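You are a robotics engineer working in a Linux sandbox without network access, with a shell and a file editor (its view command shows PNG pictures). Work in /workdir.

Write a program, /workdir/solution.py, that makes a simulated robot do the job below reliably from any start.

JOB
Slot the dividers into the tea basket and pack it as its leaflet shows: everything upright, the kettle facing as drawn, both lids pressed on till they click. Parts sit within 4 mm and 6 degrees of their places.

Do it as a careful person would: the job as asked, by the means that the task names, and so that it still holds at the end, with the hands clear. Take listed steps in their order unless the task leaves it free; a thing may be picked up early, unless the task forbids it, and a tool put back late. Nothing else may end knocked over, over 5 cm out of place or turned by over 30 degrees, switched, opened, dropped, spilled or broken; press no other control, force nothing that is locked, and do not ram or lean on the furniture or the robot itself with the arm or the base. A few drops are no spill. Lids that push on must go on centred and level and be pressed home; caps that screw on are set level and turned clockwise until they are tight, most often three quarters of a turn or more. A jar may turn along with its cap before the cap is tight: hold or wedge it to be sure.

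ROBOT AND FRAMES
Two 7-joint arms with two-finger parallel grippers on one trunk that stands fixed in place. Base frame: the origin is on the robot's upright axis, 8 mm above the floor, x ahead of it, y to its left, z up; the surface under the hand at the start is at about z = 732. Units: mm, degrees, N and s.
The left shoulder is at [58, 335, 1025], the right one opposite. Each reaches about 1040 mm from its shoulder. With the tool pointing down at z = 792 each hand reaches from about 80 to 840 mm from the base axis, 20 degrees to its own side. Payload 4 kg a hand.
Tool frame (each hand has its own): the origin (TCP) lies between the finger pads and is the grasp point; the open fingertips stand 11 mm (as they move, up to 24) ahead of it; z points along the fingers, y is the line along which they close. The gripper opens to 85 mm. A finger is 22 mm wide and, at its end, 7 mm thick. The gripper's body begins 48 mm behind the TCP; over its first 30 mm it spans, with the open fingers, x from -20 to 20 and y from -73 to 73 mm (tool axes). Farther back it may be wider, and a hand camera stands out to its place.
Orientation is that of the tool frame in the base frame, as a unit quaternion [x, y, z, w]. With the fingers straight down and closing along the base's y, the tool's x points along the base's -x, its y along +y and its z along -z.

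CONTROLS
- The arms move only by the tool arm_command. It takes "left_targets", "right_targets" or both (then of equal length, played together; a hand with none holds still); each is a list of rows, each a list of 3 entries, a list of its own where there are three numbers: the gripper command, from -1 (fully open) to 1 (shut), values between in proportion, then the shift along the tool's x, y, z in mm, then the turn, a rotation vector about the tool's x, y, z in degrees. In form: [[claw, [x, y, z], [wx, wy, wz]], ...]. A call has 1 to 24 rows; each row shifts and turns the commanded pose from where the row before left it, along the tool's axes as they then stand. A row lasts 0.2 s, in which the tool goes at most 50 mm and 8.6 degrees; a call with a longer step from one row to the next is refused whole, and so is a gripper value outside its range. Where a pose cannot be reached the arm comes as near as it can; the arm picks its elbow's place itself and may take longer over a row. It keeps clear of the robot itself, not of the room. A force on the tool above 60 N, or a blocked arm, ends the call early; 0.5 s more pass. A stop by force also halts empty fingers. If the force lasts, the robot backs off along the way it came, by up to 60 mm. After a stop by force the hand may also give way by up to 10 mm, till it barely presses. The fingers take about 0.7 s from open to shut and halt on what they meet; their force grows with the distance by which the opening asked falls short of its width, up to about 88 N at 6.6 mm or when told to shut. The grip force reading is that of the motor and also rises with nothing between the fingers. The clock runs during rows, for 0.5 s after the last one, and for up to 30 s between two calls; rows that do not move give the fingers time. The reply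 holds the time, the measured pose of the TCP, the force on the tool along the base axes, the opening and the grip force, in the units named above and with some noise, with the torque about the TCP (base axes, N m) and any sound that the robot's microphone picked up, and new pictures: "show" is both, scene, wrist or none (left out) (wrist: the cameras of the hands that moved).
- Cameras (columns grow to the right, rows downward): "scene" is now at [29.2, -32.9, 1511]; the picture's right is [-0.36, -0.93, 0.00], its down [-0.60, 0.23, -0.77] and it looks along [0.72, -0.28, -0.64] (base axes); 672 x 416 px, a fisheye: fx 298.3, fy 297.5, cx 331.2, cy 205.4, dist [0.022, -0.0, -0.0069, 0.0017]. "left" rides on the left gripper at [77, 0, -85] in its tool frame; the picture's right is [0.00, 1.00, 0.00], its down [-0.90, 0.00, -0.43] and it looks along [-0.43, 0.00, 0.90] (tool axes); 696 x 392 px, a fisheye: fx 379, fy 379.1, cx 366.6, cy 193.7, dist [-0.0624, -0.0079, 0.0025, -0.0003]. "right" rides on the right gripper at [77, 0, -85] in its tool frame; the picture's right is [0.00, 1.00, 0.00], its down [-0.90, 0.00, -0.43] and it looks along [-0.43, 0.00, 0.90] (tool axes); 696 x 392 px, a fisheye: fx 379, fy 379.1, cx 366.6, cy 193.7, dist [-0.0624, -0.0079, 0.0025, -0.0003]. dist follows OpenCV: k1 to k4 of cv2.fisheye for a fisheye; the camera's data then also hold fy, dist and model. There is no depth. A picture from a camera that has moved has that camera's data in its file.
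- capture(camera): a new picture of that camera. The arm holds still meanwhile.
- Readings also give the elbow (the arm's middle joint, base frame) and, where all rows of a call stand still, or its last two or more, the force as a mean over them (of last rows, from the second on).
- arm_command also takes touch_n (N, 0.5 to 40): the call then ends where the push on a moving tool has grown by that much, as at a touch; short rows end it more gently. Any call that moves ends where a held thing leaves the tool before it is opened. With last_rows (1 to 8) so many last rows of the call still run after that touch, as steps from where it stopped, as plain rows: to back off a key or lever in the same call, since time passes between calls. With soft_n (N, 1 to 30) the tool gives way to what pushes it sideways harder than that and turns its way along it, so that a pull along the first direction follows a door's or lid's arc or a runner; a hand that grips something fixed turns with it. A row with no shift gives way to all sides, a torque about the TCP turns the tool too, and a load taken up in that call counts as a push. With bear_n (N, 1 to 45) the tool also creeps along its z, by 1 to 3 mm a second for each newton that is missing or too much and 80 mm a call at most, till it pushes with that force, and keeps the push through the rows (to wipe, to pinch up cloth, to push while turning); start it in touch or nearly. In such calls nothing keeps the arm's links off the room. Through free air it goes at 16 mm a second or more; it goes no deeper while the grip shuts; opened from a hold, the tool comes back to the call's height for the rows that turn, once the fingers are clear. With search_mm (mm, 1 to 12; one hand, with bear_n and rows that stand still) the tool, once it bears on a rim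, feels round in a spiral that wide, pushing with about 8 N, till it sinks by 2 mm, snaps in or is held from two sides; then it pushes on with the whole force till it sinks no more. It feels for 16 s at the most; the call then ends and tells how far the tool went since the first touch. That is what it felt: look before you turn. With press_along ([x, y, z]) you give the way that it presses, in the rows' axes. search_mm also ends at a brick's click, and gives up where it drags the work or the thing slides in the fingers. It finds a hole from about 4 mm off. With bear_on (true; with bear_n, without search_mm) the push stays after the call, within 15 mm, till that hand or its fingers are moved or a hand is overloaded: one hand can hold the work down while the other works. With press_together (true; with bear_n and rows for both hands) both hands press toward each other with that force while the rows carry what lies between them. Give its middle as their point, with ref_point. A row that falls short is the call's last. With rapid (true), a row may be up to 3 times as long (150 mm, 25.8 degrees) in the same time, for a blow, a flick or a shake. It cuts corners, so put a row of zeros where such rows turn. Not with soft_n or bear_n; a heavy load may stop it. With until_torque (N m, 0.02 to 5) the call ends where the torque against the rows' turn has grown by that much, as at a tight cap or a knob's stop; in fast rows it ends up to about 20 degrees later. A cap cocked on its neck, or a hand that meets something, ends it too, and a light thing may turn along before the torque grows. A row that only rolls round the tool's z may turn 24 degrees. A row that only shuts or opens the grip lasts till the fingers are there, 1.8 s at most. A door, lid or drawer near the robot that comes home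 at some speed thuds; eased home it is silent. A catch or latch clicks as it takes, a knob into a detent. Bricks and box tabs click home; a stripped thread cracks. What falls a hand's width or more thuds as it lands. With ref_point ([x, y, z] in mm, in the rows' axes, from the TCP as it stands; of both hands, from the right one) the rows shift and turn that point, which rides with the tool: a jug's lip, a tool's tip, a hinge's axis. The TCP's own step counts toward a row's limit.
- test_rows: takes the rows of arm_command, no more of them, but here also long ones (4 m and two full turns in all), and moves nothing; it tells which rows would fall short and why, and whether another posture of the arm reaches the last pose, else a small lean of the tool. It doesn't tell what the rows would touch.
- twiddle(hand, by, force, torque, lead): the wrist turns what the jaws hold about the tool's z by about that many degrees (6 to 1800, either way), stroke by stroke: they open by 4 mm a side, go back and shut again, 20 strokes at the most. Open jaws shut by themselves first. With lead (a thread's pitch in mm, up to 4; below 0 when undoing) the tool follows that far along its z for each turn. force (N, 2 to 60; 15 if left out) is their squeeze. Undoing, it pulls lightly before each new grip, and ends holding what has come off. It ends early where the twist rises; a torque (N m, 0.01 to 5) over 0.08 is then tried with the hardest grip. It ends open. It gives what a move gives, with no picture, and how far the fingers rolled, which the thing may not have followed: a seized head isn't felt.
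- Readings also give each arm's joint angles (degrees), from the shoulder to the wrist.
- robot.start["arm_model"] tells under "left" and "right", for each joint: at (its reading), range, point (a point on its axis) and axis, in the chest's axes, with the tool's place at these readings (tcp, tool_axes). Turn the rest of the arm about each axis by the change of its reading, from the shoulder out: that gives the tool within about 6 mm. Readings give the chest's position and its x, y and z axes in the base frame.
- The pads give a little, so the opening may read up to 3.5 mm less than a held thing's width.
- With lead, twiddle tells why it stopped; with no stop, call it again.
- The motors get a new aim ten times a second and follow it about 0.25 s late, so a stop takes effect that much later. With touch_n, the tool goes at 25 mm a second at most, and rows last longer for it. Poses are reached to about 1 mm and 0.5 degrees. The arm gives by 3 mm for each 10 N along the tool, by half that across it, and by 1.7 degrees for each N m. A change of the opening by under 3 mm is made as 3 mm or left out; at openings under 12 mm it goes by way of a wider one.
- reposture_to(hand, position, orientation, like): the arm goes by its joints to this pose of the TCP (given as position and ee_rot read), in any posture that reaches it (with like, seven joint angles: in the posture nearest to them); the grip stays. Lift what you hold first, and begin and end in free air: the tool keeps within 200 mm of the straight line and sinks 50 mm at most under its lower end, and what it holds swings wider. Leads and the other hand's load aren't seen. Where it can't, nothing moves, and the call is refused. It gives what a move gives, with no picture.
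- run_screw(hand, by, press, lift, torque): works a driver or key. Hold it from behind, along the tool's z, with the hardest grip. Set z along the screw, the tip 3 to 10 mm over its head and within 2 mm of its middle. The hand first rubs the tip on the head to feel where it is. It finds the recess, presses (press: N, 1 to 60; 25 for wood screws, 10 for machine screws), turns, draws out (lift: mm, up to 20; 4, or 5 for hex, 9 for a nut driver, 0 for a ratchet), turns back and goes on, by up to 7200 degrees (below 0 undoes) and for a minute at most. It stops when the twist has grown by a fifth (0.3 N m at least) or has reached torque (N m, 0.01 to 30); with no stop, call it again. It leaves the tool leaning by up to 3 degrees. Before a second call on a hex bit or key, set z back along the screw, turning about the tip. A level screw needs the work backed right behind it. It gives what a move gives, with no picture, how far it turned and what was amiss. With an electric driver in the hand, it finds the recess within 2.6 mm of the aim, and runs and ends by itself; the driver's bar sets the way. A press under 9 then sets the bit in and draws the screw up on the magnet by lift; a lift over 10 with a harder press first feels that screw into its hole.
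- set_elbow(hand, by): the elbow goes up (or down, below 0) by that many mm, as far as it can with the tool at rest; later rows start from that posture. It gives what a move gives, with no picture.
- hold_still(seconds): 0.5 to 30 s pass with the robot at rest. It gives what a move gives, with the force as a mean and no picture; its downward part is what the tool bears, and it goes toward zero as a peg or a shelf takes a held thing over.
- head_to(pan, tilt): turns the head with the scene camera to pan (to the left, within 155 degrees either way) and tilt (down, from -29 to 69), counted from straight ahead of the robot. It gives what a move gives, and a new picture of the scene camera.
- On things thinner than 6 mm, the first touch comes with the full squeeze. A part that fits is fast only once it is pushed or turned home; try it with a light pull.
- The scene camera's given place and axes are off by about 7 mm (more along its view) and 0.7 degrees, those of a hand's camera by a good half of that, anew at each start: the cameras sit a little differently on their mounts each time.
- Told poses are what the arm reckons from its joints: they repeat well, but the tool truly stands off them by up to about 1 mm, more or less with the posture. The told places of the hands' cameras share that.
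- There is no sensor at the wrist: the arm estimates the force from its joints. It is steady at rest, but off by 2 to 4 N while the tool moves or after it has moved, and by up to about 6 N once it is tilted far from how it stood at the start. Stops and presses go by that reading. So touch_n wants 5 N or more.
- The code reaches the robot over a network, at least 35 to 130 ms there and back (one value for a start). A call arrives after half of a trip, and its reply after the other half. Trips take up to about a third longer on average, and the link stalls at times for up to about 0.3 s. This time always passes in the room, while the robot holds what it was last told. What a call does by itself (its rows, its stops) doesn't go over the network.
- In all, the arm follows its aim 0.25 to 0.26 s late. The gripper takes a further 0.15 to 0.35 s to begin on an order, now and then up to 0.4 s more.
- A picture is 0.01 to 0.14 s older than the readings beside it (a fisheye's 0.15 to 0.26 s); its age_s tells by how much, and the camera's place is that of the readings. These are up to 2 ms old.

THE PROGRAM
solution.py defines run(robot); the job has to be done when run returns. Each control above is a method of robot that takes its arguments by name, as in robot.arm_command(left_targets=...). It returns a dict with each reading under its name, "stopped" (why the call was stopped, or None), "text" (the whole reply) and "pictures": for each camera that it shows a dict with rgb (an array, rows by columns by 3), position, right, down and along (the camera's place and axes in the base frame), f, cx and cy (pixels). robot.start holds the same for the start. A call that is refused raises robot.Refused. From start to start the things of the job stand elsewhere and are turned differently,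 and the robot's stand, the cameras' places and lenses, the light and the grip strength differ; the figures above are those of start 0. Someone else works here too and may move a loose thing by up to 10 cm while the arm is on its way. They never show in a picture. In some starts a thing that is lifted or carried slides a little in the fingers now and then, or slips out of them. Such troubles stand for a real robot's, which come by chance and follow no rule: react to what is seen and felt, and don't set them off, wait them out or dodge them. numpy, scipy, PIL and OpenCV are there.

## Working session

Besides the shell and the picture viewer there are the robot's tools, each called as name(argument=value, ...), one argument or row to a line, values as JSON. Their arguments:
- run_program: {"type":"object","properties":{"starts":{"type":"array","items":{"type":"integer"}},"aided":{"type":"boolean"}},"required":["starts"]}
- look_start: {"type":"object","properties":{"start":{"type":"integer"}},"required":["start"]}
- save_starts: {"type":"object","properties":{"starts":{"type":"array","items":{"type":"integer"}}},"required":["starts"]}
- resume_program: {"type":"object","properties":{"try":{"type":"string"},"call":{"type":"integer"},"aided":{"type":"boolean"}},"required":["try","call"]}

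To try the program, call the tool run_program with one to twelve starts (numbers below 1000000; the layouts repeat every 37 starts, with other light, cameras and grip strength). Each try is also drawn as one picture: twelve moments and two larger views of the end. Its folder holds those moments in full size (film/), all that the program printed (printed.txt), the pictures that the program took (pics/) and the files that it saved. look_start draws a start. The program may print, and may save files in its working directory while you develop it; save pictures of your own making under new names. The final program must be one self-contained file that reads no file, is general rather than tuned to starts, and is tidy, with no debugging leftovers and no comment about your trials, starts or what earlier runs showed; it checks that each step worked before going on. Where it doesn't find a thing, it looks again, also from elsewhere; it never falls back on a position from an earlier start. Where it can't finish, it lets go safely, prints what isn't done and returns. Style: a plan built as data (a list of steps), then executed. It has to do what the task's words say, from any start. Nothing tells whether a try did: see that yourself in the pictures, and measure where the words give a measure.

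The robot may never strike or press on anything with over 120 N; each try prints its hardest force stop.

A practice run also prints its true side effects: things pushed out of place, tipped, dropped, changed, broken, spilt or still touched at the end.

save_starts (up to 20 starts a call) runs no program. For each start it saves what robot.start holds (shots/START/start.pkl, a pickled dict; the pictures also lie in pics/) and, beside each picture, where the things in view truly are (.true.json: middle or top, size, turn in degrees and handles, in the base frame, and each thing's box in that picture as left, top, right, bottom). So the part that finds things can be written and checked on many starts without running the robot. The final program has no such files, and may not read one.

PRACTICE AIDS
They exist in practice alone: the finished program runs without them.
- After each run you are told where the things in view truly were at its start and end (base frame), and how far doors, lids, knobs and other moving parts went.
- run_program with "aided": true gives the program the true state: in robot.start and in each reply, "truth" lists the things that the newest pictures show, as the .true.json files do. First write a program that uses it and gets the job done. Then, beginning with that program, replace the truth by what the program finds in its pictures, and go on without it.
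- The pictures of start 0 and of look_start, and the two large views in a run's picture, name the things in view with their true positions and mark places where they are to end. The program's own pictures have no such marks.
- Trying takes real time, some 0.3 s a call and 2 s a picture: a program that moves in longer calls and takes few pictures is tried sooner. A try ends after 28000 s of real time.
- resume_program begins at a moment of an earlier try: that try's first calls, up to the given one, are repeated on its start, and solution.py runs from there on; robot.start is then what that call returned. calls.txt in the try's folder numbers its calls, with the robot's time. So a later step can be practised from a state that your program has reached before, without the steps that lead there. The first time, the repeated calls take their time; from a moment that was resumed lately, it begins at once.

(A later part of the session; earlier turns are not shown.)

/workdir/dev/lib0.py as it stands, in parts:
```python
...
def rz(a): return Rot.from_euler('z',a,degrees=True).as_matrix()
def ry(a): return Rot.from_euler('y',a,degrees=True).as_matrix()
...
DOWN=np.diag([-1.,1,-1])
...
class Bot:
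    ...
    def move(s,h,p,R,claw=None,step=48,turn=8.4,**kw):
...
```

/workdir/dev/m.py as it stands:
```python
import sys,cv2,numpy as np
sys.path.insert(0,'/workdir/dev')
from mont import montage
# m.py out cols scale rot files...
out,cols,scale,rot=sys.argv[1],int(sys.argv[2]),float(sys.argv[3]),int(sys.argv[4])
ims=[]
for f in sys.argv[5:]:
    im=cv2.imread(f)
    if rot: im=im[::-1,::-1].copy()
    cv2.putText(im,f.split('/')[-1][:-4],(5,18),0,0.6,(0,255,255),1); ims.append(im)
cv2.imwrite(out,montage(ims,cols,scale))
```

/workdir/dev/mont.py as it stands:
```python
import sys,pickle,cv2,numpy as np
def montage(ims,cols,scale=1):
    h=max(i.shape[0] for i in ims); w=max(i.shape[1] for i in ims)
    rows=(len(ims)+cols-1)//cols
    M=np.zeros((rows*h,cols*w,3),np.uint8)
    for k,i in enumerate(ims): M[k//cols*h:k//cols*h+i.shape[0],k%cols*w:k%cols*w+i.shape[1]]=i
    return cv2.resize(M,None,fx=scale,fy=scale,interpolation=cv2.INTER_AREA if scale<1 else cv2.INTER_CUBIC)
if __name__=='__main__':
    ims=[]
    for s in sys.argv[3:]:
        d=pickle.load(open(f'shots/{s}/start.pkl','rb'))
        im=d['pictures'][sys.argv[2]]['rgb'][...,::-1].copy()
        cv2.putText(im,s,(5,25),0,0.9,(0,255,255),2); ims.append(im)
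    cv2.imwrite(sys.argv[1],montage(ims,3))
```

run_program(
  starts=[0,3,5,8],
  aided=true,
)

```text
start 0: the program ran to its end; ended at 52 s after 46 calls; force stops 0; side effects: none; picture: runs/005_start0/film.png
truly, at the start (base frame, mm): purple tea basket middle [635.0, -23.0, 770.0], turned -80.0 degrees; short yellow divider middle [525.0, 392.0, 769.0], turned 10.0 degrees; notched blue divider middle [531.0, 359.0, 769.0], turned 10.0 degrees; short yellow divider middle [537.0, 325.0, 769.0], turned 10.0 degrees; plain white divider middle [543.0, 292.0, 769.0], turned 10.0 degrees; small travel kettle middle [615.0, 221.0, 802.0], turned -80.0 degrees; small tea glass middle [746.0, -266.0, 784.0], turned 166.0 degrees; small fluted cup middle [683.0, -523.0, 758.0], turned 6.0 degrees; small tea glass middle [769.0, -349.0, 784.0], turned 100.0 degrees; small fluted cup middle [660.0, -334.0, 775.0], turned -99.0 degrees; square sugar tub middle [532.0, -462.0, 771.0], turned -42.0 degrees; blue tissue pack middle [434.0, -132.0, 777.0], turned -21.0 degrees; black kettle lid middle [413.0, 195.0, 757.0], turned 100.0 degrees; pink tub lid middle [478.0, -321.0, 745.0], turned -162.0 degrees; wooden packing board middle [598.0, -14.0, 736.0], turned -80.0 degrees; divider stand middle [534.0, 342.0, 750.0], turned -80.0 degrees
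truly, at the end (base frame, mm): purple tea basket middle [635.0, -23.0, 770.0], turned -80.0 degrees; short yellow divider middle [525.0, 392.0, 769.0], turned 10.0 degrees; notched blue divider middle [531.0, 359.0, 769.0], turned 10.0 degrees; short yellow divider middle [537.0, 325.0, 769.0], turned 10.0 degrees; plain white divider middle [543.0, 292.0, 769.0], turned 10.0 degrees; small travel kettle middle [615.0, 221.0, 802.0], turned -80.0 degrees; small tea glass middle [746.0, -266.0, 784.0], turned 166.0 degrees; small fluted cup middle [683.0, -523.0, 758.0], turned 6.0 degrees; small tea glass middle [769.0, -349.0, 784.0], turned 100.0 degrees; small fluted cup middle [660.0, -334.0, 775.0], turned -99.0 degrees; square sugar tub middle [532.0, -462.0, 771.0], turned -42.0 degrees; blue tissue pack middle [434.0, -132.0, 777.0], turned -21.0 degrees; black kettle lid middle [413.0, 195.0, 757.0], turned 100.0 degrees; pink tub lid middle [478.0, -321.0, 745.0], turned -162.0 degrees; wooden packing board middle [598.0, -14.0, 736.0], turned -80.0 degrees; divider stand middle [534.0, 342.0, 750.0], turned -80.0 degrees
left to [ 350.  430. 1080.] err [0.  0.6 0.6] 0.4 [-87.3, 31.9, -105.3, 99.0, 30.4, 90.1, 159.7] 1.8
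right to [ 350. -430. 1080.] err [ 0.2 -0.8  0.2] 0.3 [-94.2, 19.4, -96.1, 99.1, 19.3, 83.1, 175.4] 4.5
right to [ 484.1 -470.7  979.1] err [-0.8  0.1 -0.1] 0.5 [-55.0, 46.9, -76.4, 84.9, 44.7, 89.4, 168.4] 8.1
right to [ 678.9 -436.4  985.4] err [0.4 0.6 0.2] 0.3 [-27.6, 65.1, -84.4, 40.8, 69.1, 105.6, 175.4] 11.6
right to [ 644.2 -239.4  985.4] err [ 1.  -0.4  0.3] 0.1 [-15.3, 62.5, -84.8, 53.8, 64.5, 102.4, 150.0] 14.1
right to [ 444.2 -244.2  979.1] err [-0.2  0.7 -0.2] 0.6 [-32.7, 54.3, -94.8, 94.7, 49.7, 94.2, 125.4] 16.8
right to [602.3 -28.5 951.5] err [-0.4  0.3 -1.3] 0.4 [10.2, 65.9, -77.7, 43.5, 62.4, 102.1, 136.7] 19.6
right to [ 682.8 -116.2  929.9] err [-35.9  37.9   8.5] 31.2 [1.8, 77.5, -108.8, 49.8, 90.5, 108.5, 175.4] 22.7
right to [561.  -39.9 892.4] err [1.1 0.6 0. ] 0.3 [2.2, 71.7, -89.9, 71.1, 77.1, 97.1, 71.3] 26.5
right to [536.9 -40.  895.7] err [-0.5  0.1  0.7] 0.2 [-4.8, 68.8, -92.3, 101.3, 93.4, 86.7, 92.4] 29.2
right to [ 350. -430. 1080.] err [ 0.6 -0.5  0.9] 0.3 [-75.5, 48.3, -118.4, 99.1, 42.6, 104.0, 139.3] 32.7
left to [509.4 325.8 981.5] err [-0.1  0.4  0.5] 0.5 [-37.8, 42.1, -70.1, 85.7, 37.6, 82.5, 136.3] 35.1
left to [360.8 228.5 979.1] err [ 0.2 -0.9 -0.7] 0.1 [-39.4, 29.4, -79.9, 108.1, 26.1, 72.1, 120.5] 38.3
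left to [400.8   2.  979.1] err [ 0.9 -1.4  0.3] 0.4 [8.3, 41.9, -62.1, 80.5, 31.2, 80.5, 100.1] 40.8
left to [602.3 -28.5 951.5] err [-0.4 -0.6  1.6] 0.2 [21.2, 62.2, -51.6, 32.2, 41.1, 97.7, 123.5] 43.3
left to [633.7  74.9 949.9] err [ -7.5 -16.7   0.2] 13.6 [1.0, 79.4, -115.3, 58.4, 93.6, 109.3, 175.5] 47.7
left to [536.9 -40.  915.7] err [ 1.7 -0.6  0.4] 0.6 [13.6, 66.1, -84.4, 81.5, 89.5, 94.0, 76.4] 51.0
34.947604179382324

start 3: the program ran to its end; ended at 59 s after 46 calls; force stops 0; side effects: none; picture: runs/005_start3/film.png
truly, at the start (base frame, mm): purple tea basket middle [597.0, -20.0, 781.0], turned -99.0 degrees; short yellow divider middle [622.0, 421.0, 781.0], turned -11.0 degrees; notched blue divider middle [616.0, 388.0, 781.0], turned -11.0 degrees; short yellow divider middle [609.0, 354.0, 781.0], turned -11.0 degrees; plain white divider middle [602.0, 321.0, 781.0], turned -11.0 degrees; small travel kettle middle [644.0, 228.0, 814.0], turned -101.0 degrees; small tea glass middle [609.0, -266.0, 795.0], turned -44.0 degrees; small fluted cup middle [516.0, -293.0, 786.0], turned -114.0 degrees; small tea glass middle [662.0, -371.0, 780.0], turned 126.0 degrees; small fluted cup middle [460.0, -404.0, 786.0], turned -112.0 degrees; square sugar tub middle [363.0, -255.0, 783.0], turned 50.0 degrees; blue tissue pack middle [305.0, -82.0, 757.0], turned -99.0 degrees; black kettle lid middle [404.0, 45.0, 769.0], turned 19.0 degrees; pink tub lid middle [309.0, -335.0, 758.0], turned -150.0 degrees; wooden packing board middle [541.0, 16.0, 748.0], turned -101.0 degrees; tea basket leaflet middle [843.0, -229.0, 876.0], turned -108.0 degrees
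truly, at the end (base frame, mm): purple tea basket middle [597.0, -20.0, 781.0], turned -99.0 degrees; short yellow divider middle [622.0, 421.0, 781.0], turned -11.0 degrees; notched blue divider middle [616.0, 388.0, 781.0], turned -11.0 degrees; short yellow divider middle [609.0, 354.0, 781.0], turned -11.0 degrees; plain white divider middle [602.0, 321.0, 781.0], turned -11.0 degrees; small travel kettle middle [644.0, 228.0, 814.0], turned -101.0 degrees; small tea glass middle [609.0, -266.0, 795.0], turned -44.0 degrees; small fluted cup middle [516.0, -293.0, 786.0], turned -114.0 degrees; small tea glass middle [662.0, -371.0, 780.0], turned 126.0 degrees; small fluted cup middle [460.0, -404.0, 786.0], turned -112.0 degrees; square sugar tub middle [363.0, -255.0, 783.0], turned 50.0 degrees; blue tissue pack middle [305.0, -82.0, 757.0], turned -99.0 degrees; black kettle lid middle [404.0, 45.0, 769.0], turned 19.0 degrees; pink tub lid middle [309.0, -335.0, 758.0], turned -150.0 degrees; wooden packing board middle [541.0, 16.0, 748.0], turned -101.0 degrees; divider stand middle [612.0, 371.0, 762.0], turned -101.0 degrees
left to [ 350.  430. 1080.] err [ 0.4  0.1 -0.1] 0.3 [-93.1, 21.5, -97.6, 99.2, 21.2, 84.0, 172.7] 3.7
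stopped stopped in row 6 (right hand): the arm was blocked; the commanded pose is now the measured one
right to [ 350. -430. 1080.] err [10.2 17.2 -1.2] 0.6 [-88.9, 16.2, -91.1, 98.8, 17.0, 81.9, 175.3] 6.2
stopped stopped in row 2 (right hand): the arm was blocked (upper arm on something outside); the commanded pose is now the measured one
right to [ 271.  -369.6  991.1] err [ 72.3 -29.4  72.1] 10.5 [-92.1, 13.6, -94.3, 103.2, 15.9, 79.7, 172.7] 9.2
stopped stopped in row 2 (right hand): the arm was blocked (upper arm on something outside); the commanded pose is now the measured one
right to [ 465.2 -407.3  997.4] err [-95.4   4.2  55.3] 7.5 [-76.9, 14.9, -81.1, 101.6, 18.3, 78.0, 167.6] 12.3
right to [ 503.3 -211.   997.4] err [-0.3 -0.3  0.2] 0.2 [-20.0, 34.7, -59.0, 85.2, 29.8, 77.4, 127.7] 15.8
right to [ 314.9 -143.8  991.1] err [-0.4 -0.8 -0.8] 0.3 [-22.0, 19.2, -69.3, 108.2, 14.5, 68.2, 116.6] 19.3
right to [5.398e+02 9.000e-01 9.635e+02] err [-0.3  0.4  0.5] 0.2 [14.0, 51.1, -49.8, 56.8, 33.6, 87.1, 115.4] 22.8
right to [ 583.6 -109.8  941.9] err [ 0.6 -0.1  0.6] 0.1 [-14.6, 64.5, -89.9, 77.0, 65.7, 85.8, 175.4] 27.1
right to [497.2   5.1 904.4] err [-0.7 -0.6 -1.2] 0.2 [11.4, 54.8, -63.0, 74.7, 51.8, 81.0, 50.4] 31.5
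right to [474.7  13.6 907.7] err [-0.6  0.3 -0.1] 0.4 [16.1, 48.8, -63.9, 95.0, 72.0, 74.9, 69.0] 34.3
stopped stopped in row 7 (right hand): the arm was blocked (upper arm on something outside); the commanded pose is now the measured one
right to [ 350. -430. 1080.] err [ 61.6 232.2 -83.2] 13.3 [-34.8, 37.3, -96.1, 110.5, 50.9, 75.8, 99.7] 38.1
left to [580.  365.  993.5] err [-0.4 -1.3  0.8] 0.2 [-32.5, 49.0, -67.7, 68.2, 43.2, 92.0, 164.2] 40.8
left to [406.5 327.4 991.1] err [-0.2  1.1 -0.7] 0.2 [-50.3, 34.1, -80.3, 101.6, 32.6, 79.9, 153.4] 44.1
left to [362.6 101.6 991.1] err [1.2 0.6 0.7] 0.5 [-10.3, 33.0, -71.3, 96.4, 28.1, 77.3, 124.8] 47.4
left to [5.398e+02 9.000e-01 9.635e+02] err [-0.6  0.6 -1.4] 0.4 [13.0, 54.0, -57.1, 55.7, 40.4, 90.9, 134.1] 51.0
left to [606.2  86.2 961.9] err [-23.2 -29.8   0.1] 28.5 [2.8, 81.2, -122.4, 62.9, 94.9, 117.4, 175.4] 54.8
left to [474.7  13.6 927.7] err [-0.2 -0.2  0.1] 0.3 [0.1, 62.7, -93.5, 104.8, 87.4, 88.1, 84.9] 58.0
39.369099617004395

start 5: the program ran to its end; ended at 55 s after 46 calls; force stops 0; side effects: none; picture: runs/005_start5/film.png
truly, at the start (base frame, mm): purple tea basket middle [632.0, 17.0, 769.0], turned -76.0 degrees; short yellow divider middle [495.0, 424.0, 769.0], turned 14.0 degrees; notched blue divider middle [504.0, 391.0, 769.0], turned 14.0 degrees; short yellow divider middle [512.0, 358.0, 769.0], turned 14.0 degrees; plain white divider middle [520.0, 325.0, 769.0], turned 14.0 degrees; small travel kettle middle [597.0, 259.0, 801.0], turned -76.0 degrees; small tea glass middle [781.0, -193.0, 783.0], turned -173.0 degrees; small fluted cup middle [804.0, -278.0, 774.0], turned -81.0 degrees; small tea glass middle [843.0, -443.0, 755.0], turned 3.0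 degrees; small fluted cup middle [701.0, -381.0, 774.0], turned -161.0 degrees; square sugar tub middle [448.0, -275.0, 754.0], turned 0.0 degrees; blue tissue pack middle [464.0, 57.0, 781.0], turned -71.0 degrees; black kettle lid middle [382.0, 191.0, 756.0], turned -66.0 degrees; pink tub lid middle [610.0, -379.0, 747.0], turned 42.0 degrees; wooden packing board middle [595.0, 23.0, 736.0], turned -76.0 degrees; divider stand middle [508.0, 374.0, 750.0], turned -76.0 degrees
truly, at the end (base frame, mm): purple tea basket middle [632.0, 17.0, 769.0], turned -76.0 degrees; short yellow divider middle [495.0, 424.0, 769.0], turned 14.0 degrees; notched blue divider middle [504.0, 391.0, 769.0], turned 14.0 degrees; short yellow divider middle [512.0, 358.0, 769.0], turned 14.0 degrees; plain white divider middle [520.0, 325.0, 769.0], turned 14.0 degrees; small travel kettle middle [597.0, 259.0, 801.0], turned -76.0 degrees; small tea glass middle [781.0, -193.0, 783.0], turned -173.0 degrees; small fluted cup middle [804.0, -278.0, 774.0], turned -81.0 degrees; small tea glass middle [843.0, -443.0, 755.0], turned 3.0 degrees; small fluted cup middle [701.0, -381.0, 774.0], turned -161.0 degrees; square sugar tub middle [448.0, -275.0, 754.0], turned 0.0 degrees; blue tissue pack middle [464.0, 57.0, 781.0], turned -71.0 degrees; black kettle lid middle [382.0, 191.0, 756.0], turned -66.0 degrees; pink tub lid middle [610.0, -379.0, 747.0], turned 42.0 degrees; wooden packing board middle [595.0, 23.0, 736.0], turned -76.0 degrees; divider stand middle [508.0, 374.0, 750.0], turned -76.0 degrees
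left to [ 350.  430. 1080.] err [-0.5  0.1  0.7] 0.3 [-94.4, 19.4, -96.3, 99.1, 19.3, 83.3, 175.5] 2.9
right to [ 350. -430. 1080.] err [-0.9 -0.1  0.6] 0.3 [-94.5, 19.4, -96.4, 99.2, 19.2, 83.2, 175.5] 5.5
right to [ 513.3 -440.5  979.1] err [-0.1 -0.7 -0.1] 0.2 [-48.5, 49.1, -76.1, 80.6, 46.3, 91.4, 168.8] 9.0
right to [ 705.2 -392.7  985.4] err [-10.1  -1.7  -1.4] 0.4 [-19.8, 74.0, -113.3, 36.8, 98.9, 117.3, 175.5] 13.7
right to [ 656.8 -198.6  985.4] err [-0.6 -0.5 -0.6] 0.5 [-8.4, 66.3, -90.9, 47.6, 72.7, 107.1, 151.8] 16.0
right to [ 457.6 -217.4  979.1] err [ 0.1 -0.8 -0.8] 0.2 [-26.7, 59.0, -97.8, 90.8, 54.0, 99.5, 125.4] 19.1
right to [600.3   8.9 951.5] err [-0.9  0.2  0.3] 0.4 [16.2, 67.9, -80.5, 36.7, 67.2, 104.8, 140.4] 23.3
right to [686.8 -73.1 929.9] err [-43.6  40.8  10.5] 35.6 [8.2, 76.3, -106.2, 43.4, 90.4, 107.7, 175.1] 26.9
right to [559.9  -5.4 892.4] err [-0.4  0.1 -0.5] 0.3 [7.0, 74.1, -92.9, 66.7, 80.7, 99.9, 74.8] 30.4
right to [535.9  -7.2 895.7] err [-0.3  0.1  0. ] 0.1 [-1.0, 71.7, -94.4, 98.0, 95.6, 88.9, 96.3] 32.9
right to [ 350. -430. 1080.] err [-0.5  0.1  1.1] 0.2 [-76.5, 46.9, -117.4, 99.2, 41.7, 102.8, 140.4] 36.6
left to [482.9 355.8 981.5] err [-0.1  1.8  1. ] 0.4 [-42.9, 35.2, -63.8, 90.9, 30.4, 76.9, 140.7] 38.9
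left to [341.5 248.4 979.1] err [-0.4 -0.1  0.4] 0.4 [-45.7, 20.1, -74.9, 112.0, 16.8, 67.5, 130.2] 41.9
left to [397.2  25.2 979.1] err [ 1.4 -0.5 -0.1] 0.4 [5.9, 37.3, -57.3, 84.7, 25.9, 76.7, 101.2] 44.4
left to [600.3   8.9 951.5] err [-0.7  0.4 -0.3] 0.3 [15.4, 57.8, -48.0, 42.6, 35.7, 92.3, 120.2] 46.8
left to [624.4 114.2 949.9] err [ -2.7 -12.7   0.5] 9.4 [-5.3, 79.7, -115.8, 64.7, 91.1, 109.4, 175.3] 50.8
left to [535.9  -7.2 915.7] err [0.7 0.6 1. ] 0.2 [13.6, 51.6, -63.2, 85.9, 72.5, 76.5, 76.0] 54.2
37.22600746154785

start 8: the program ran to its end; ended at 55 s after 46 calls; force stops 0; side effects: none; picture: runs/005_start8/film.png
truly, at the start (base frame, mm): purple tea basket middle [542.0, 48.0, 779.0], turned -85.0 degrees; short yellow divider middle [470.0, 472.0, 779.0], turned 5.0 degrees; notched blue divider middle [473.0, 438.0, 779.0], turned 5.0 degrees; short yellow divider middle [476.0, 404.0, 779.0], turned 5.0 degrees; plain white divider middle [479.0, 370.0, 779.0], turned 5.0 degrees; small travel kettle middle [545.0, 293.0, 811.0], turned -85.0 degrees; small tea glass middle [577.0, -450.0, 765.0], turned 27.0 degrees; small fluted cup middle [682.0, -254.0, 784.0], turned -105.0 degrees; small tea glass middle [632.0, -435.0, 765.0], turned -1.0 degrees; small fluted cup middle [547.0, -297.0, 784.0], turned 95.0 degrees; square sugar tub middle [486.0, -187.0, 781.0], turned -33.0 degrees; blue tissue pack middle [379.0, -263.0, 791.0], turned -94.0 degrees; black kettle lid middle [362.0, -16.0, 767.0], turned 168.0 degrees; pink tub lid middle [398.0, -342.0, 757.0], turned -153.0 degrees; wooden packing board middle [506.0, 60.0, 746.0], turned -85.0 degrees; divider stand middle [475.0, 421.0, 760.0],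 turned -85.0 degrees
truly, at the end (base frame, mm): purple tea basket middle [542.0, 48.0, 779.0], turned -85.0 degrees; short yellow divider middle [470.0, 472.0, 779.0], turned 5.0 degrees; notched blue divider middle [473.0, 438.0, 779.0], turned 5.0 degrees; short yellow divider middle [476.0, 404.0, 779.0], turned 5.0 degrees; plain white divider middle [479.0, 370.0, 779.0], turned 5.0 degrees; small travel kettle middle [545.0, 293.0, 811.0], turned -85.0 degrees; small tea glass middle [577.0, -450.0, 765.0], turned 27.0 degrees; small fluted cup middle [682.0, -254.0, 784.0], turned -105.0 degrees; small tea glass middle [632.0, -435.0, 765.0], turned -1.0 degrees; small fluted cup middle [547.0, -297.0, 784.0], turned 95.0 degrees; square sugar tub middle [486.0, -187.0, 781.0], turned -33.0 degrees; blue tissue pack middle [379.0, -263.0, 791.0], turned -94.0 degrees; black kettle lid middle [362.0, -16.0, 767.0], turned 168.0 degrees; pink tub lid middle [398.0, -342.0, 757.0], turned -153.0 degrees; wooden packing board middle [506.0, 60.0, 746.0], turned -85.0 degrees; divider stand middle [475.0, 421.0, 760.0], turned -85.0 degrees
left to [ 350.  430. 1080.] err [-0.5  0.2 -0.2] 0.4 [-94.0, 20.4, -97.0, 99.3, 20.1, 83.4, 174.3] 2.5
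right to [ 350. -430. 1080.] err [ 0.1 -0.6 -0.2] 0.3 [-93.8, 20.3, -96.8, 99.2, 20.2, 83.4, 174.2] 5.1
right to [ 352.8 -385.   989.1] err [-0.9  1.1 -0.5] 0.7 [-69.0, 30.7, -87.4, 109.4, 30.3, 77.8, 156.9] 7.7
stopped stopped in row 3 (right hand): the arm was blocked (upper arm on something outside); the commanded pose is now the measured one
right to [ 549.8 -367.8  995.4] err [-163.2  -16.1   -1.9] 3.9 [-63.0, 29.5, -80.6, 105.0, 30.1, 76.7, 158.7] 10.6
right to [ 532.3 -168.6  995.4] err [-0.   0.6 -0.2] 0.1 [-13.2, 42.2, -63.0, 76.5, 36.7, 83.3, 137.5] 13.6
right to [ 332.7 -155.9  989.1] err [-0.1 -0.3  0.8] 0.3 [-24.0, 26.1, -75.6, 105.9, 22.5, 72.7, 126.2] 16.3
right to [509.   45.2 961.5] err [-0.2 -1.1 -0.2] 0.2 [18.6, 53.3, -54.6, 55.6, 38.0, 89.4, 124.0] 20.0
right to [581.6 -49.2 939.9] err [-7.7  9.7  2.2] 8.1 [-0.6, 79.7, -113.8, 69.6, 87.8, 107.3, 175.4] 24.8
right to [466.8  37.5 902.4] err [-0.1 -0.7 -0.6] 0.3 [12.0, 70.5, -91.8, 76.7, 75.2, 98.8, 50.5] 29.1
right to [442.9  39.4 905.7] err [-0.2  0.2  0.6] 0.3 [12.2, 67.2, -92.2, 100.4, 90.4, 95.3, 73.3] 32.1
stopped stopped in row 8 (right hand): the arm was blocked (forearm on something outside); the commanded pose is now the measured one
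right to [ 350. -430. 1080.] err [ 41.8 220.7 -79.8] 12.5 [-30.5, 58.2, -117.9, 114.1, 61.6, 98.5, 90.3] 35.2
left to [447.3 406.2 991.5] err [-0.2  0.2  0.7] 0.3 [-56.0, 35.6, -73.8, 94.9, 33.6, 79.6, 151.9] 37.3
left to [290.9 322.2 989.1] err [-0.5 -0.9  0.7] 0.2 [-80.4, 20.4, -99.9, 118.9, 18.7, 70.9, 146.8] 40.6
left to [310.9  93.1 989.1] err [ 0.1 -0.6  0.1] 0.2 [-9.6, 25.6, -69.0, 103.3, 19.9, 70.9, 109.8] 43.6
left to [509.   45.2 961.5] err [ 0.7  0.1 -0.4] 0.4 [5.8, 47.1, -54.9, 69.6, 34.3, 83.1, 118.6] 46.2
left to [549.3 145.4 959.9] err [-3.3 -6.6 -0.1] 5.1 [-11.0, 84.0, -126.1, 83.1, 88.0, 117.5, 175.2] 50.7
left to [442.9  39.4 925.7] err [0.2 0.1 0.7] 0.2 [3.2, 52.5, -83.7, 107.3, 78.2, 83.7, 67.1] 54.3
37.89681816101074
```

```bash
cd /workdir; ls runs
```

```text
002_start1
004_start7
005_start0
005_start3
005_start5
005_start8
```

```bash
cd /workdir; ls runs/005_start8/film; python3 dev/m.py v/a.png 3 1 0 runs/005_start8/film/{01,02,07}*.png runs/005_start3/film/{01,02,07}*.png
```

```text
00_0s.png
01_5s.png
02_6s.png
03_12s.png
04_17s.png
05_25s.png
06_30s.png
07_35s.png
08_41s.png
09_46s.png
10_52s.png
11_55s.png
```

View /workdir/v/a.png

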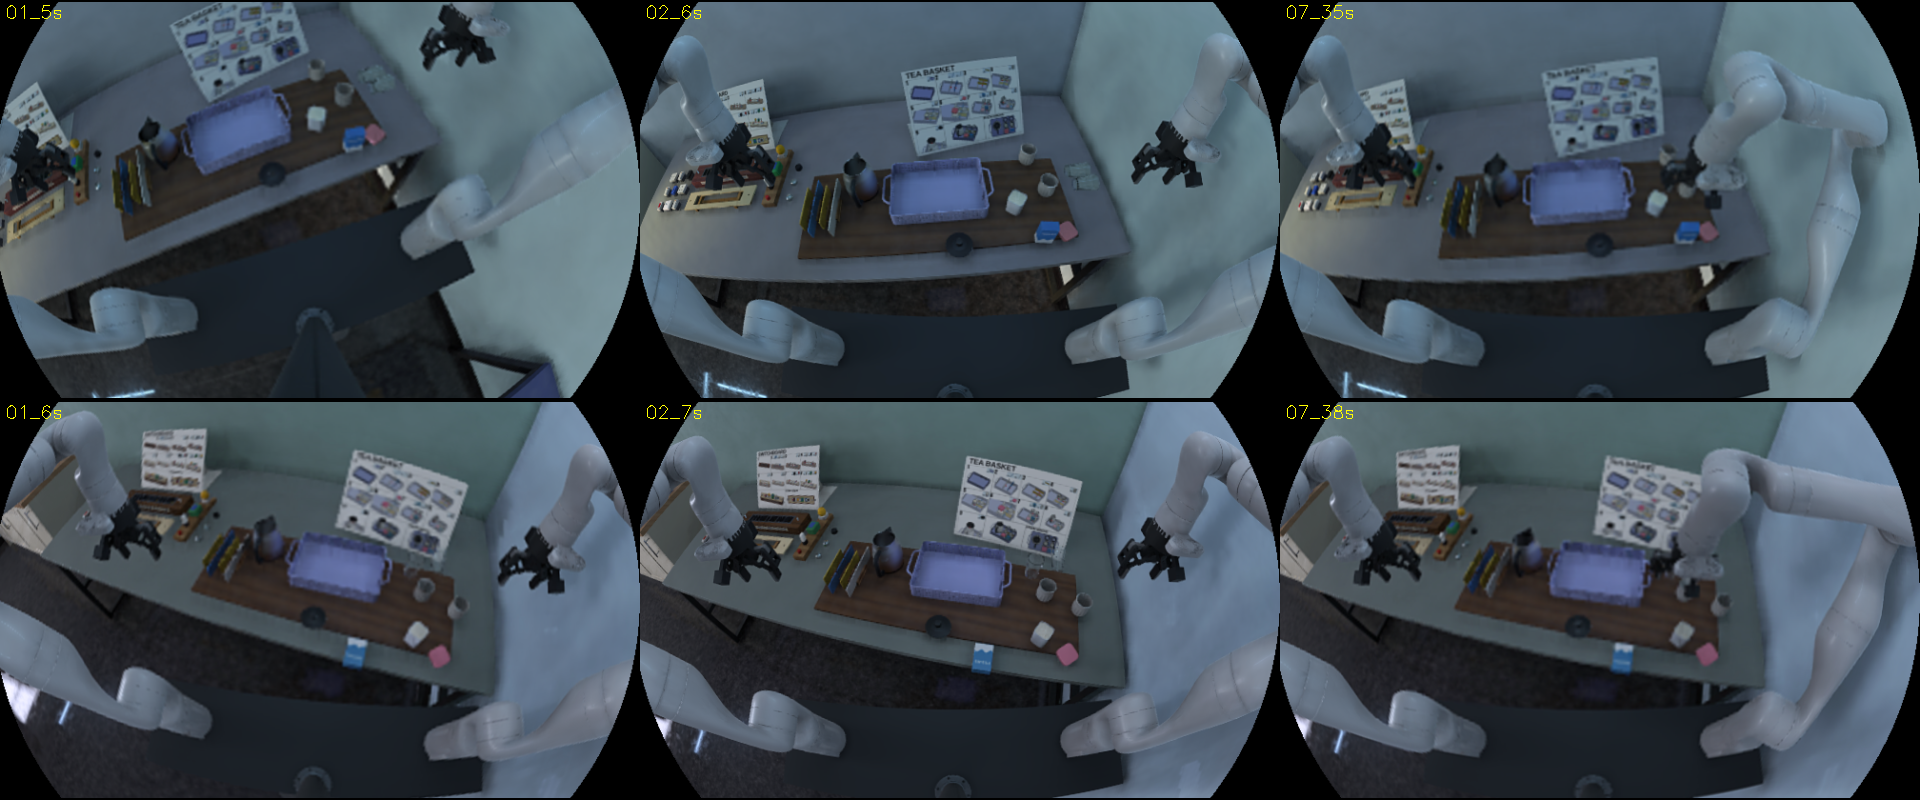

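```bash
cd /workdir
cat > dev/kin0.py <<'E'
import numpy as np,pickle,re,sys
from scipy.spatial.transform import Rotation as Rot
def fk(m,q,chest):
    R=np.eye(3); t=np.zeros(3); P=[];A=[]
    for i in range(7):
        a=R@m['axis'][i]; p=R@m['point'][i]+t
        P.append(p+chest);A.append(a)
        Ri=Rot.from_rotvec(a/np.linalg.norm(a)*np.radians(q[i]-m['at'][i])).as_matrix()
        R=Ri@R; t=Ri@(t-p)+p
    return R@m['tcp']+t+chest,R@np.array(m['tool_axes']).T,np.array(P),np.array(A)
def follow(m,q,chest,p1,R1,W,L=1000.,n=60,k=0,qr=None):
    q=np.array(q,float); p0,R0,_,_=fk(m,q,chest)
    w=Rot.from_matrix(R1@R0.T).as_rotvec()
    for s in np.r_[np.linspace(0,1,n)[1:],1,1]:
        p,R,P,A=fk(m,q,chest)
        J=np.vstack([np.cross(A,p-P).T/L,A.T])
        e=np.r_[(p0+(p1-p0)*s-p)/L,Rot.from_matrix(Rot.from_rotvec(w*s).as_matrix()@R0@R.T).as_rotvec()]
        Jp=(W[:,None]*J.T)@np.linalg.inv(J@(W[:,None]*J.T)+1e-8*np.eye(6))
        q+=np.degrees(Jp@e)
    return q
if __name__=='__main__':
  for s in (0,8):
    st=pickle.load(open(f'shots/{s}/start.pkl','rb')); T,log=pickle.load(open(f'runs/005_start{s}/log.pkl','rb'))
    chest=np.array(st['chest position'])
    prev=st
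    for name,h,r in log:
        if h=='scene':
            hs=['left','right']
        else: hs=[h]
        for h in hs:
            m=st['arm_model'][h]
            p1=np.array(r[h+'_position']);R1=Rot.from_quat(r[h+'_ee_rot']).as_matrix()
            q1=np.array(r[h+'_joint angles'])
            p,R,P,A=fk(m,q1,chest)
            q=follow(m,prev[h+'_joint angles'],chest,p,R,np.ones(7))
            print(name,h,'fkerr',(p-p1).round(1),'dq',(q-q1).round(1),'elb',(fk(m,q,chest)[2][3]-P[3]).round(0),P[3].round(0))
        prev=r
E
python3 dev/kin0.py
```

```text
scene left fkerr [-0.3  0.3 -0. ] dq [-3.  -5.2  3.9 -0.  -4.5 -3.2  6.6] elb [-11. -34.  18.] [  58.  546. 1386.]
scene right fkerr [0.4 0.1 0.3] dq [ 38.6 -18.6  59.9   0.6 -19.   -3.6  23.8] elb [ 17. 127.  22.] [  39. -462. 1424.]Traceback (most recent call last):
  File "/workdir/dev/kin0.py", line 32, in <module>
    p1=np.array(r[h+'_position']);R1=Rot.from_quat(r[h+'_ee_rot']).as_matrix()
                ~^^^^^^^^^^^^^^^
KeyError: 'right_position'
```

```bash
cd /workdir; python3 - <<'E'
import pickle
T,log=pickle.load(open('runs/005_start0/log.pkl','rb'))
print(log[1][2].keys(), log[1][2]['text'], {k:v for k,v in log[1][2]['pictures']['right'].items() if k!='rgb'})
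print(log[0][2]['text'])
E
cat runs/005_start0/pics/006_right.json
```

```text
dict_keys(['stopped', 'text', 'taken', 'truth', 'pictures']) taken {'position': array([ 415.5, -483.2, 1070.2]), 'right': array([-0.1747,  0.9846, -0.0055]), 'down': array([0.9272, 0.1664, 0.3356]), 'along': array([ 0.3313,  0.0535, -0.942 ]), 'f': 379.0, 'cx': 366.6, 'cy': 193.7, 'fy': 379.1, 'dist': array([-0.0624, -0.0079,  0.0025, -0.0003]), 'model': 'fisheye', 'age_s': 0.211}
time_s: 5.8
left_position: [350.4, 430.1, 1080.6]
left_ee_rot: [0.0, 1.0, -0.001, 0.0]
left_wrist_force: [0.5, -0.9, -2.2]
left_torque: [-0.08, 0.15, -0.03]
left_finger_gap: 85.1
left_finger_force: 0.0
left_joint angles: [-86.9, 31.7, -105.0, 98.9, 30.4, 90.2, 159.5]
left_elbow: [58.1, 546.1, 1386.0]
right_position: [350.3, -430.7, 1080.1]
right_ee_rot: [0.001, 1.0, 0.0, 0.001]
right_wrist_force: [0.1, 0.3, -0.4]
right_torque: [-0.07, 0.08, 0.0]
right_finger_gap: 85.1
right_finger_force: 0.1
right_joint angles: [-93.8, 19.3, -95.7, 99.0, 19.3, 83.2, 175.4]
right_elbow: [38.8, -462.1, 1424.0]
chest position: [-0.1, 0.1, 1024.8]
chest axes: [[1.0, 0.0, 0.0], [0.0, 1.0, 0.0], [0.0, 0.0, 1.0]]
head pan, tilt: [-0.1, 55.1]
{"position": [415.5, -483.2, 1070.2], "right": [-0.1747, 0.9846, -0.0055], "down": [0.9272, 0.1664, 0.3356], "along": [0.3313, 0.0535, -0.942], "f": 379.0, "cx": 366.6, "cy": 193.7, "fy": 379.1, "dist": [-0.0624, -0.0079, 0.0025, -0.0003], "model": "fisheye", "age_s": 0.211}
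```

```bash
cd /workdir; sed -i 's/^        print(h,.to.*$/        s.log.append(("move",h,p,R,{k:v for k,v in s.last.items() if k not in ("truth","pictures")}))/' dev/lib0.py; cat dev/lib0.py > solution.py; cat >> solution.py <<'E'
import time
def run(robot):
    b=Bot(robot); h='right'
    Z=lambda c=-1:[c,[0,0,0],[0,0,0]]
    def cmd(rows,**k):
        b.last=robot.arm_command(right_targets=rows,**k); return b.last
    b.move('left',[400,400,1050],DOWN)
    b.move(h,[450,-200,1000],DOWN)
    for i in range(2): print(cmd([Z()])['right_position'])
    for i in range(4): print(cmd([[-1,[0,0.3,0],[0,0,0]],Z()])['right_position'])
    for c in (-.8,-.6,-.3,0,.3,.6,.8,.9,1,.5,-1):
        r=cmd([Z(c)]); print(c,r['right_finger_gap'],r['right_finger_force'],r['time_s'],end=' | ')
    print()
    t=robot.test_rows(right_targets=[[-1,[0,0,0],[0,0,-90]],[-1,[0,0,0],[0,0,180]],[-1,[-500,0,0],[0,0,0]]]); print({k:v for k,v in t.items() if k not in('truth','pictures')})
    t=robot.test_rows(right_targets=[[-1,[0,0,50],[0,0,90]]]); print({k:v for k,v in t.items() if k not in('truth','pictures')})
    rng=np.random.default_rng(0)
    b.log.append(('move',h,None,None,{k:v for k,v in b.last.items() if k not in ("truth","pictures")}))
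    for i in range(30):
        p=[rng.uniform(350,620),rng.uniform(-420,50),rng.uniform(930,1000)]
        b.move(h,p,rz(rng.uniform(-170,-20))@ry(rng.uniform(-10,10))@DOWN)
    b.move(h,[450,-300,950],rz(-60)@DOWN)
    print(b.last['right_joint angles'],b.last['right_elbow'])
    for by in (40,-80,200):
        r=b.last=robot.set_elbow(hand=h,by=by); print(r['right_joint angles'],r['right_elbow'],r['right_position'],r['time_s'],r['text'][:150].split('\n')[0])
    for like in ([0,20,0,110,0,50,90],[40,20,40,110,0,50,90]):
        r=b.last=robot.reposture_to(hand=h,position=[450,-300,950],orientation=Rot.from_matrix(rz(-60)@DOWN).as_quat().tolist(),like=like)
        print(r['right_joint angles'],r['right_elbow'],r['right_position'],r['time_s'],r['text'][:150].split('\n')[0])
    b.log.append(('move',h,None,None,{k:v for k,v in b.last.items() if k not in ("truth","pictures")}))
    for i in range(12):
        p=[rng.uniform(350,620),rng.uniform(-420,50),rng.uniform(930,1000)]
        b.move(h,p,rz(rng.uniform(-170,-20))@ry(rng.uniform(-10,10))@DOWN)
    pickle.dump(b.log,open('log.pkl','wb'))
E
```

```text
(no output)
```

run_program(
  starts=[15],
  aided=true,
)

```text
start 15: the program ran to its end; ended at 107 s after 69 calls; force stops 0; side effects: none; picture: runs/006_start15/film.png
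truly, at the start (base frame, mm): purple tea basket middle [531.0, -182.0, 781.0], turned -97.0 degrees; short yellow divider middle [547.0, 247.0, 780.0], turned -7.0 degrees; notched blue divider middle [543.0, 213.0, 780.0], turned -7.0 degrees; short yellow divider middle [539.0, 179.0, 780.0], turned -7.0 degrees; plain white divider middle [535.0, 145.0, 780.0], turned -7.0 degrees; small travel kettle middle [584.0, 56.0, 813.0], turned -97.0 degrees; small tea glass middle [561.0, -696.0, 766.0], turned -4.0 degrees; small fluted cup middle [531.0, -426.0, 786.0], turned 154.0 degrees; small tea glass middle [580.0, -518.0, 795.0], turned -104.0 degrees; small fluted cup middle [475.0, -551.0, 786.0], turned -68.0 degrees; square sugar tub middle [344.0, -146.0, 782.0], turned 122.0 degrees; blue tissue pack middle [273.0, -263.0, 756.0], turned -155.0 degrees; black kettle lid middle [384.0, -4.0, 768.0], turned -100.0 degrees; pink tub lid middle [377.0, -532.0, 759.0], turned 16.0 degrees; wooden packing board middle [498.0, -163.0, 747.0], turned -97.0 degrees; divider stand middle [541.0, 196.0, 761.0], turned -97.0 degrees
truly, at the end (base frame, mm): purple tea basket middle [531.0, -182.0, 781.0], turned -97.0 degrees; short yellow divider middle [547.0, 247.0, 780.0], turned -7.0 degrees; notched blue divider middle [543.0, 213.0, 780.0], turned -7.0 degrees; short yellow divider middle [539.0, 179.0, 780.0], turned -7.0 degrees; plain white divider middle [535.0, 145.0, 780.0], turned -7.0 degrees; small travel kettle middle [514.0, 73.0, 813.0], turned -97.0 degrees; small tea glass middle [561.0, -696.0, 766.0], turned -4.0 degrees; small fluted cup middle [531.0, -426.0, 786.0], turned 154.0 degrees; small tea glass middle [580.0, -518.0,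 795.0], turned -104.0 degrees; small fluted cup middle [475.0, -551.0, 786.0], turned -68.0 degrees; square sugar tub middle [344.0, -146.0, 782.0], turned 122.0 degrees; blue tissue pack middle [273.0, -263.0, 756.0], turned -155.0 degrees; black kettle lid middle [384.0, -4.0, 768.0], turned -100.0 degrees; pink tub lid middle [377.0, -532.0, 759.0], turned 16.0 degrees; divider stand middle [541.0, 196.0, 761.0], turned -97.0 degrees; wooden packing board middle [498.0, -163.0, 747.0], turned -97.0 degrees
[450.6, -200.6, 1000.6]
[450.6, -200.6, 1000.7]
[450.5, -200.6, 1000.7]
[451.2, -199.8, 1000.4]
[450.2, -199.2, 1000.5]
[450.0, -199.1, 1000.4]
-0.8 77.2 0.0 11.8 | -0.6 68.1 0.1 12.9 | -0.3 55.1 0.2 14.1 | 0 42.1 0.0 15.2 | 0.3 30.4 0.5 16.4 | 0.6 17.2 0.1 17.5 | 0.8 8.3 0.2 18.6 | 0.9 4.7 0.0 20.2 | 1 0.0 69.3 21.3 | 0.5 20.8 0.5 22.6 | -1 85.3 0.2 24.4 | 
{'stopped': None, 'text': 'right hand would fall short: row 2, 3 (row 2: joint 6, 7 at its end (1 is at the shoulder); short by 1.0 mm and 46.0 degrees; another posture of the arm reaches the last pose)', 'right hand would fall short': 'row 2, 3 (row 2: joint 6, 7 at its end (1 is at the shoulder); short by 1.0 mm and 46.0 degrees; another posture of the arm reaches the last pose)'}
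{'stopped': None, 'text': 'right hand would fall short: row 1 (row 1: joint 6, 7 at its end (1 is at the shoulder); short by 24.0 mm and 44.0 degrees; another posture of the arm reaches the last pose)', 'right hand would fall short': 'row 1 (row 1: joint 6, 7 at its end (1 is at the shoulder); short by 24.0 mm and 44.0 degrees; another posture of the arm reaches the last pose)'}
[51.2, 69.7, 117.7, 106.9, -61.6, 108.6, -174.6] [320.0, -30.0, 1164.9]
[51.3, 69.8, 117.8, 106.8, -61.6, 108.5, -174.7] [320.0, -28.9, 1164.0] [449.6, -300.1, 950.3] 55.2 time_s: 55.2
[47.8, 76.0, 124.4, 106.7, -64.5, 117.1, -170.4] [347.0, -36.8, 1121.1] [449.7, -300.3, 950.3] 56.3 time_s: 56.3
[51.4, 69.4, 117.2, 106.8, -61.4, 107.9, -174.9] [318.1, -29.8, 1168.0] [449.9, -300.3, 950.0] 57.5 time_s: 57.5
[-8.4, 18.5, -16.5, 104.2, 6.1, 58.4, 109.3] [189.1, -355.1, 1424.1] [449.9, -299.9, 949.8] 72.5 time_s: 72.5
[12.4, 17.2, 10.4, 105.2, -3.5, 57.9, 119.4] [184.1, -308.0, 1426.0] [450.3, -299.8, 949.8] 74.5 time_s: 74.5
```

```bash
cd /workdir; cat > dev/kin1.py <<'E'
import sys; sys.path.insert(0,'dev')
from kin0 import *
np.set_printoptions(linewidth=200,suppress=True)
st=pickle.load(open(f'shots/15/start.pkl','rb')); log=pickle.load(open(f'runs/006_start15/log.pkl','rb'))
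chest=np.array(st['chest position']); prev=None; h='right'; m=st['arm_model'][h]
for _,hh,p1,R1,r in log[2:]:
    q1=np.array(r[h+'_joint angles'])
    if p1 is not None:
        p,R,P,A=fk(m,q1,chest)
        q=follow(m,prev,chest,p,R,np.ones(7))
        print(p1.round(0),round(np.degrees(np.arctan2(-R1[1,0],-R1[0,0]))),q1,'dq',(q-q1).round(1),'elb',(fk(m,q,chest)[2][3]-P[3]).round(0),np.linalg.norm(p1-r['right_position']).round(1),r['time_s'])
    prev=q1
E
python3 dev/kin1.py
```

```text
[ 522. -293.  933.] -168 [  55.3   71.2  121.6   99.   -66.3  117.4 -175.4] dq [  6.3 -36.2 -42.3   0.1  28.2 -40.9 -28.5] elb [-113. -108.  211.] 94.3 26.5
[ 596. -135.  981.] -88 [  55.3   71.1  121.5   98.9  -66.3  117.4 -175.3] dq [-0.  0.  0. -0. -0.  0.  0.] elb [ 0. -0. -0.] 156.9 27.2
[ 570. -419.  990.] -165 [  55.    70.8  121.4   99.5  -66.4  117.2 -175.2] dq [-0.   0.1  0.1 -0.  -0.   0.1  0. ] elb [ 0. -0. -1.] 212.4 28.0
[397. -14. 968.] -125 [  55.2   71.   121.5   99.7  -66.4  117.2 -175.6] dq [-0.  0.  0. -0. -0.  0.  0.] elb [ 0. -0. -0.] 228.6 28.7
[ 358. -362.  977.] -73 [  46.9   61.3  124.3  117.2  -47.7  105.2 -168.3] dq [-2.6  3.6  3.1 -0.  -0.8  4.5  3.8] elb [ 20.  -4. -24.] 0.7 30.1
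[454.  49. 999.] -67 [  54.2   70.6  130.8  114.   -52.1  117.5 -175.6] dq [ 2.8 -3.6 -3.5  0.1  0.6 -4.8 -3.8] elb [-21.   4.  25.] 339.5 31.2
[ 536. -237.  939.] -62 [  53.9   70.8  130.1  113.6  -52.8  117.4 -175.5] dq [-0.  0.  0. -0. -0.  0.  0.] elb [ 0. -0. -0.] 166.3 31.9
[ 434. -192.  992.] -30 [  70.4   64.3  118.8  102.3  -57.7  106.3 -165.5] dq [-4.1  6.6  7.2 -0.1 -3.8  8.9  5. ] elb [ 32.   5. -45.] 1.4 33.6
[ 504. -269.  972.] -119 [  61.6   72.9  126.6  100.9  -63.4  117.3 -175.2] dq [ 3.8 -6.1 -6.9  0.1  3.6 -8.5 -4.5] elb [-30.  -0.  42.] 84.6 34.8
[ 590. -313.  974.] -157 [  61.6   72.9  126.6  101.1  -63.3  117.3 -175.5] dq [-0.   0.   0.1 -0.  -0.   0.1  0. ] elb [ 0. -0. -0.] 178.3 35.5
[ 563. -307.  991.] -161 [  61.3   72.8  126.5  101.6  -63.4  117.2 -175.4] dq [-0.  0.  0. -0. -0.  0.  0.] elb [ 0. -0. -0.] 150.6 36.3
[ 391. -208.  986.] -135 [  61.3   72.7  126.6  101.7  -63.3  117.1 -175.2] dq [-0.  0.  0. -0. -0.  0.  0.] elb [ 0. -0. -0.] 56.2 37.0
[ 459. -327.  936.] -83 [  60.    73.5  127.   102.7  -63.5  117.4 -175.1] dq [ 0.3 -0.5 -0.6  0.   0.3 -0.7 -0.3] elb [-3.  0.  3.] 116.2 37.8
[ 531. -326.  996.] -115 [  59.8   73.5  127.   102.8  -63.4  117.3 -175.3] dq [-0.   0.   0.  -0.  -0.   0.1  0. ] elb [ 0. -0. -0.] 134.3 38.5
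[520.  16. 961.] -27 [  60.1   73.6  126.8  102.6  -63.7  117.3 -175.5] dq [-0.   0.1  0.1 -0.  -0.   0.1  0. ] elb [ 0. -0. -0.] 247.2 39.2
[ 465. -128. 1000.] -28 [  68.9   66.5  116.2   90.   -64.   112.9 -175.6] dq [-2.9  5.3  7.  -0.1 -4.6  7.5  3.2] elb [ 24.   4. -37.] 0.9 40.4
[ 555. -186.  967.] -52 [  64.9   70.7  120.3   89.6  -68.3  117.5 -175.3] dq [ 1.9 -3.6 -4.7  0.1  3.2 -5.  -2.1] elb [-16.  -3.  25.] 95.7 41.2
[548. -86. 995.] -153 [  64.9   70.7  120.3   89.6  -68.3  117.4 -175.3] dq [-0.  0.  0. -0. -0.  0.  0.] elb [ 0.  0. -0.] 88.7 41.9
[600.  35. 931.] -40 [  65.    70.7  120.2   90.   -68.7  117.2 -175.2] dq [-0.  0.  0. -0. -0.  0.  0.] elb [ 0.  0. -0.] 220.5 42.6
[ 608. -350.  998.] -37 [  25.    64.6  100.5   60.   -70.9  117.5 -175.6] dq [-0.4  1.9  4.  -0.  -3.4  2.5  0.8] elb [  6.  -0. -13.] 1.9 44.4
[ 480. -311.  986.] -31 [  55.    58.3  110.7  102.2  -56.9   95.9 -155.3] dq [-2.8  6.4  6.5 -0.1 -4.3  8.   4.4] elb [ 28.   6. -41.] 1.0 45.6
[ 496. -212.  995.] -164 [  48.7   73.8  126.6   99.8  -66.8  117.5 -175.7] dq [  6.1 -10.7 -12.1   0.2   7.1 -14.7  -7. ] elb [-50.   6.  73.] 80.1 47.1
[ 516. -407.  980.] -168 [  48.6   73.6  126.5  100.   -66.7  117.3 -175.2] dq [-0.   0.1  0.1 -0.  -0.   0.1  0. ] elb [ 0. -0. -0.] 119.6 47.9
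[488.  17. 935.] -44 [  49.2   73.8  126.5  100.1  -66.7  117.4 -175.4] dq [-0.  0.  0. -0. -0.  0.  0.] elb [ 0. -0. -0.] 308.1 48.6
[ 443. -218.  998.] -86 [  49.3   73.8  126.6  100.4  -66.6  117.4 -175.6] dq [-0.  0.  0. -0. -0.  0.  0.] elb [ 0. -0. -0.] 79.6 49.3
[415.  -3. 946.] -151 [  49.3   73.8  126.6  100.3  -66.6  117.4 -175.6] dq [ 0. -0. -0.  0.  0. -0. -0.] elb [-0.  0.  0.] 294.7 50.1
[ 508. -160.  987.] -86 [  49.4   73.8  126.7  100.5  -66.5  117.4 -175.6] dq [-0.  0.  0. -0. -0.  0.  0.] elb [ 0. -0. -0.] 130.8 50.8
[461. -35. 974.] -26 [  54.6   74.2  126.6  100.5  -67.2  117.6 -175.4] dq [-0.3  0.4  0.5 -0.  -0.3  0.6  0.3] elb [ 2. -1. -3.] 211.8 51.9
[ 499. -141.  989.] -148 [  54.6   74.3  126.6  100.7  -67.1  117.5 -175.3] dq [-0.  0.  0. -0. -0.  0.  0.] elb [ 0. -0. -0.] 109.0 52.6
[ 596. -400.  988.] -108 [  54.2   74.2  126.5  100.7  -67.1  117.5 -175.5] dq [-0.  0.  0. -0. -0.  0.  0.] elb [ 0. -0. -0.] 192.9 53.4
[ 450. -300.  950.] -60 [  51.2   69.7  117.7  106.9  -61.6  108.6 -174.6] dq [-2.9  5.3  5.7 -0.1 -2.5  7.3  3.6] elb [ 23.  -6. -37.] 0.6 54.3
[ 353. -248.  936.] -72 [ 34.    7.6  15.9 121.5   3.   51.2  87.5] dq [-6.4  0.  -7.2 -0.2  1.2  0.1 -1.5] elb [ 2. -6.  0.] 1.5 75.6
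[540.  24. 939.] -40 [43.2 42.8  5.1 63.7  5.3 72.2 98.9] dq [ 0.4  0.   0.8  0.  -0.6 -0.   0.4] elb [-1.  2. -0.] 2.0 77.7
[ 453. -218.  964.] -24 [ 11.7  21.4  -1.9  95.9  -3.   67.2 144. ] dq [ 0.3 -0.   0.4  0.  -0.2  0.   0.2] elb [-0.  1.  0.] 0.4 79.6
[ 433. -293.  990.] -38 [  7.4  12.4   2.6 103.2  -0.9  64.3 137.7] dq [ 0.5 -0.   0.6  0.  -0.1  0.   0.2] elb [-0.  1.  0.] 0.7 81.3
[443.  48. 952.] -143 [54.9 30.4 15.6 84.7 -8.2 58.8 -0.7] dq [ 0.  0.  0.  0. -0.  0.  0.] elb [-0.  0. -0.] 1.7 85.2
[ 569. -106.  997.] -31 [ 16.5  39.1  -9.7  60.3   1.6  83.8 124.8] dq [-0.6  0.1 -1.3 -0.   0.8  0.  -0.5] elb [ 1. -3. -0.] 1.9 88.5
[ 582. -304.  940.] -69 [  1.   34.6   0.3  77.9  -4.1  68.7 111.1] dq [ 0.1 -0.   0.1  0.  -0.1  0.   0.1] elb [-0.  0.  0.] 2.6 90.8
[ 395. -234.  994.] -86 [ 13.3   8.8  -0.7 107.2  -1.9  63.7  81.3] dq [ 1.1 -0.   1.2  0.  -0.2  0.   0.2] elb [-0.  1.  0.] 1.5 93.1
[ 402. -173.  967.] -157 [ 27.1   8.3   2.8 114.2  -0.3  48.2  -1.2] dq [ 0.7 -0.   0.8  0.  -0.2  0.   0.2] elb [-0.  1.  0.] 0.4 95.6
[ 504. -417.  984.] -23 [-33.1  27.6 -33.2  87.   14.6  71.5 154.8] dq [ 16.3  -3.4  25.3   0.7 -11.9  -1.5  10.8] elb [ 5. 55. 10.] 0.7 100.1
[ 436. -332.  977.] -141 [-11.3  13.2 -12.  105.2   1.9  60.6  37.6] dq [-0.2  0.  -0.2 -0.   0.1  0.  -0.1] elb [ 0. -0. -0.] 1.0 103.6
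[513.  32. 935.] -95 [ 24.1  41.7 -24.8  70.3  14.   67.7  37.7] dq [-0.  0. -0. -0.  0.  0. -0.] elb [ 0. -0. -0.] 1.7 106.5
```

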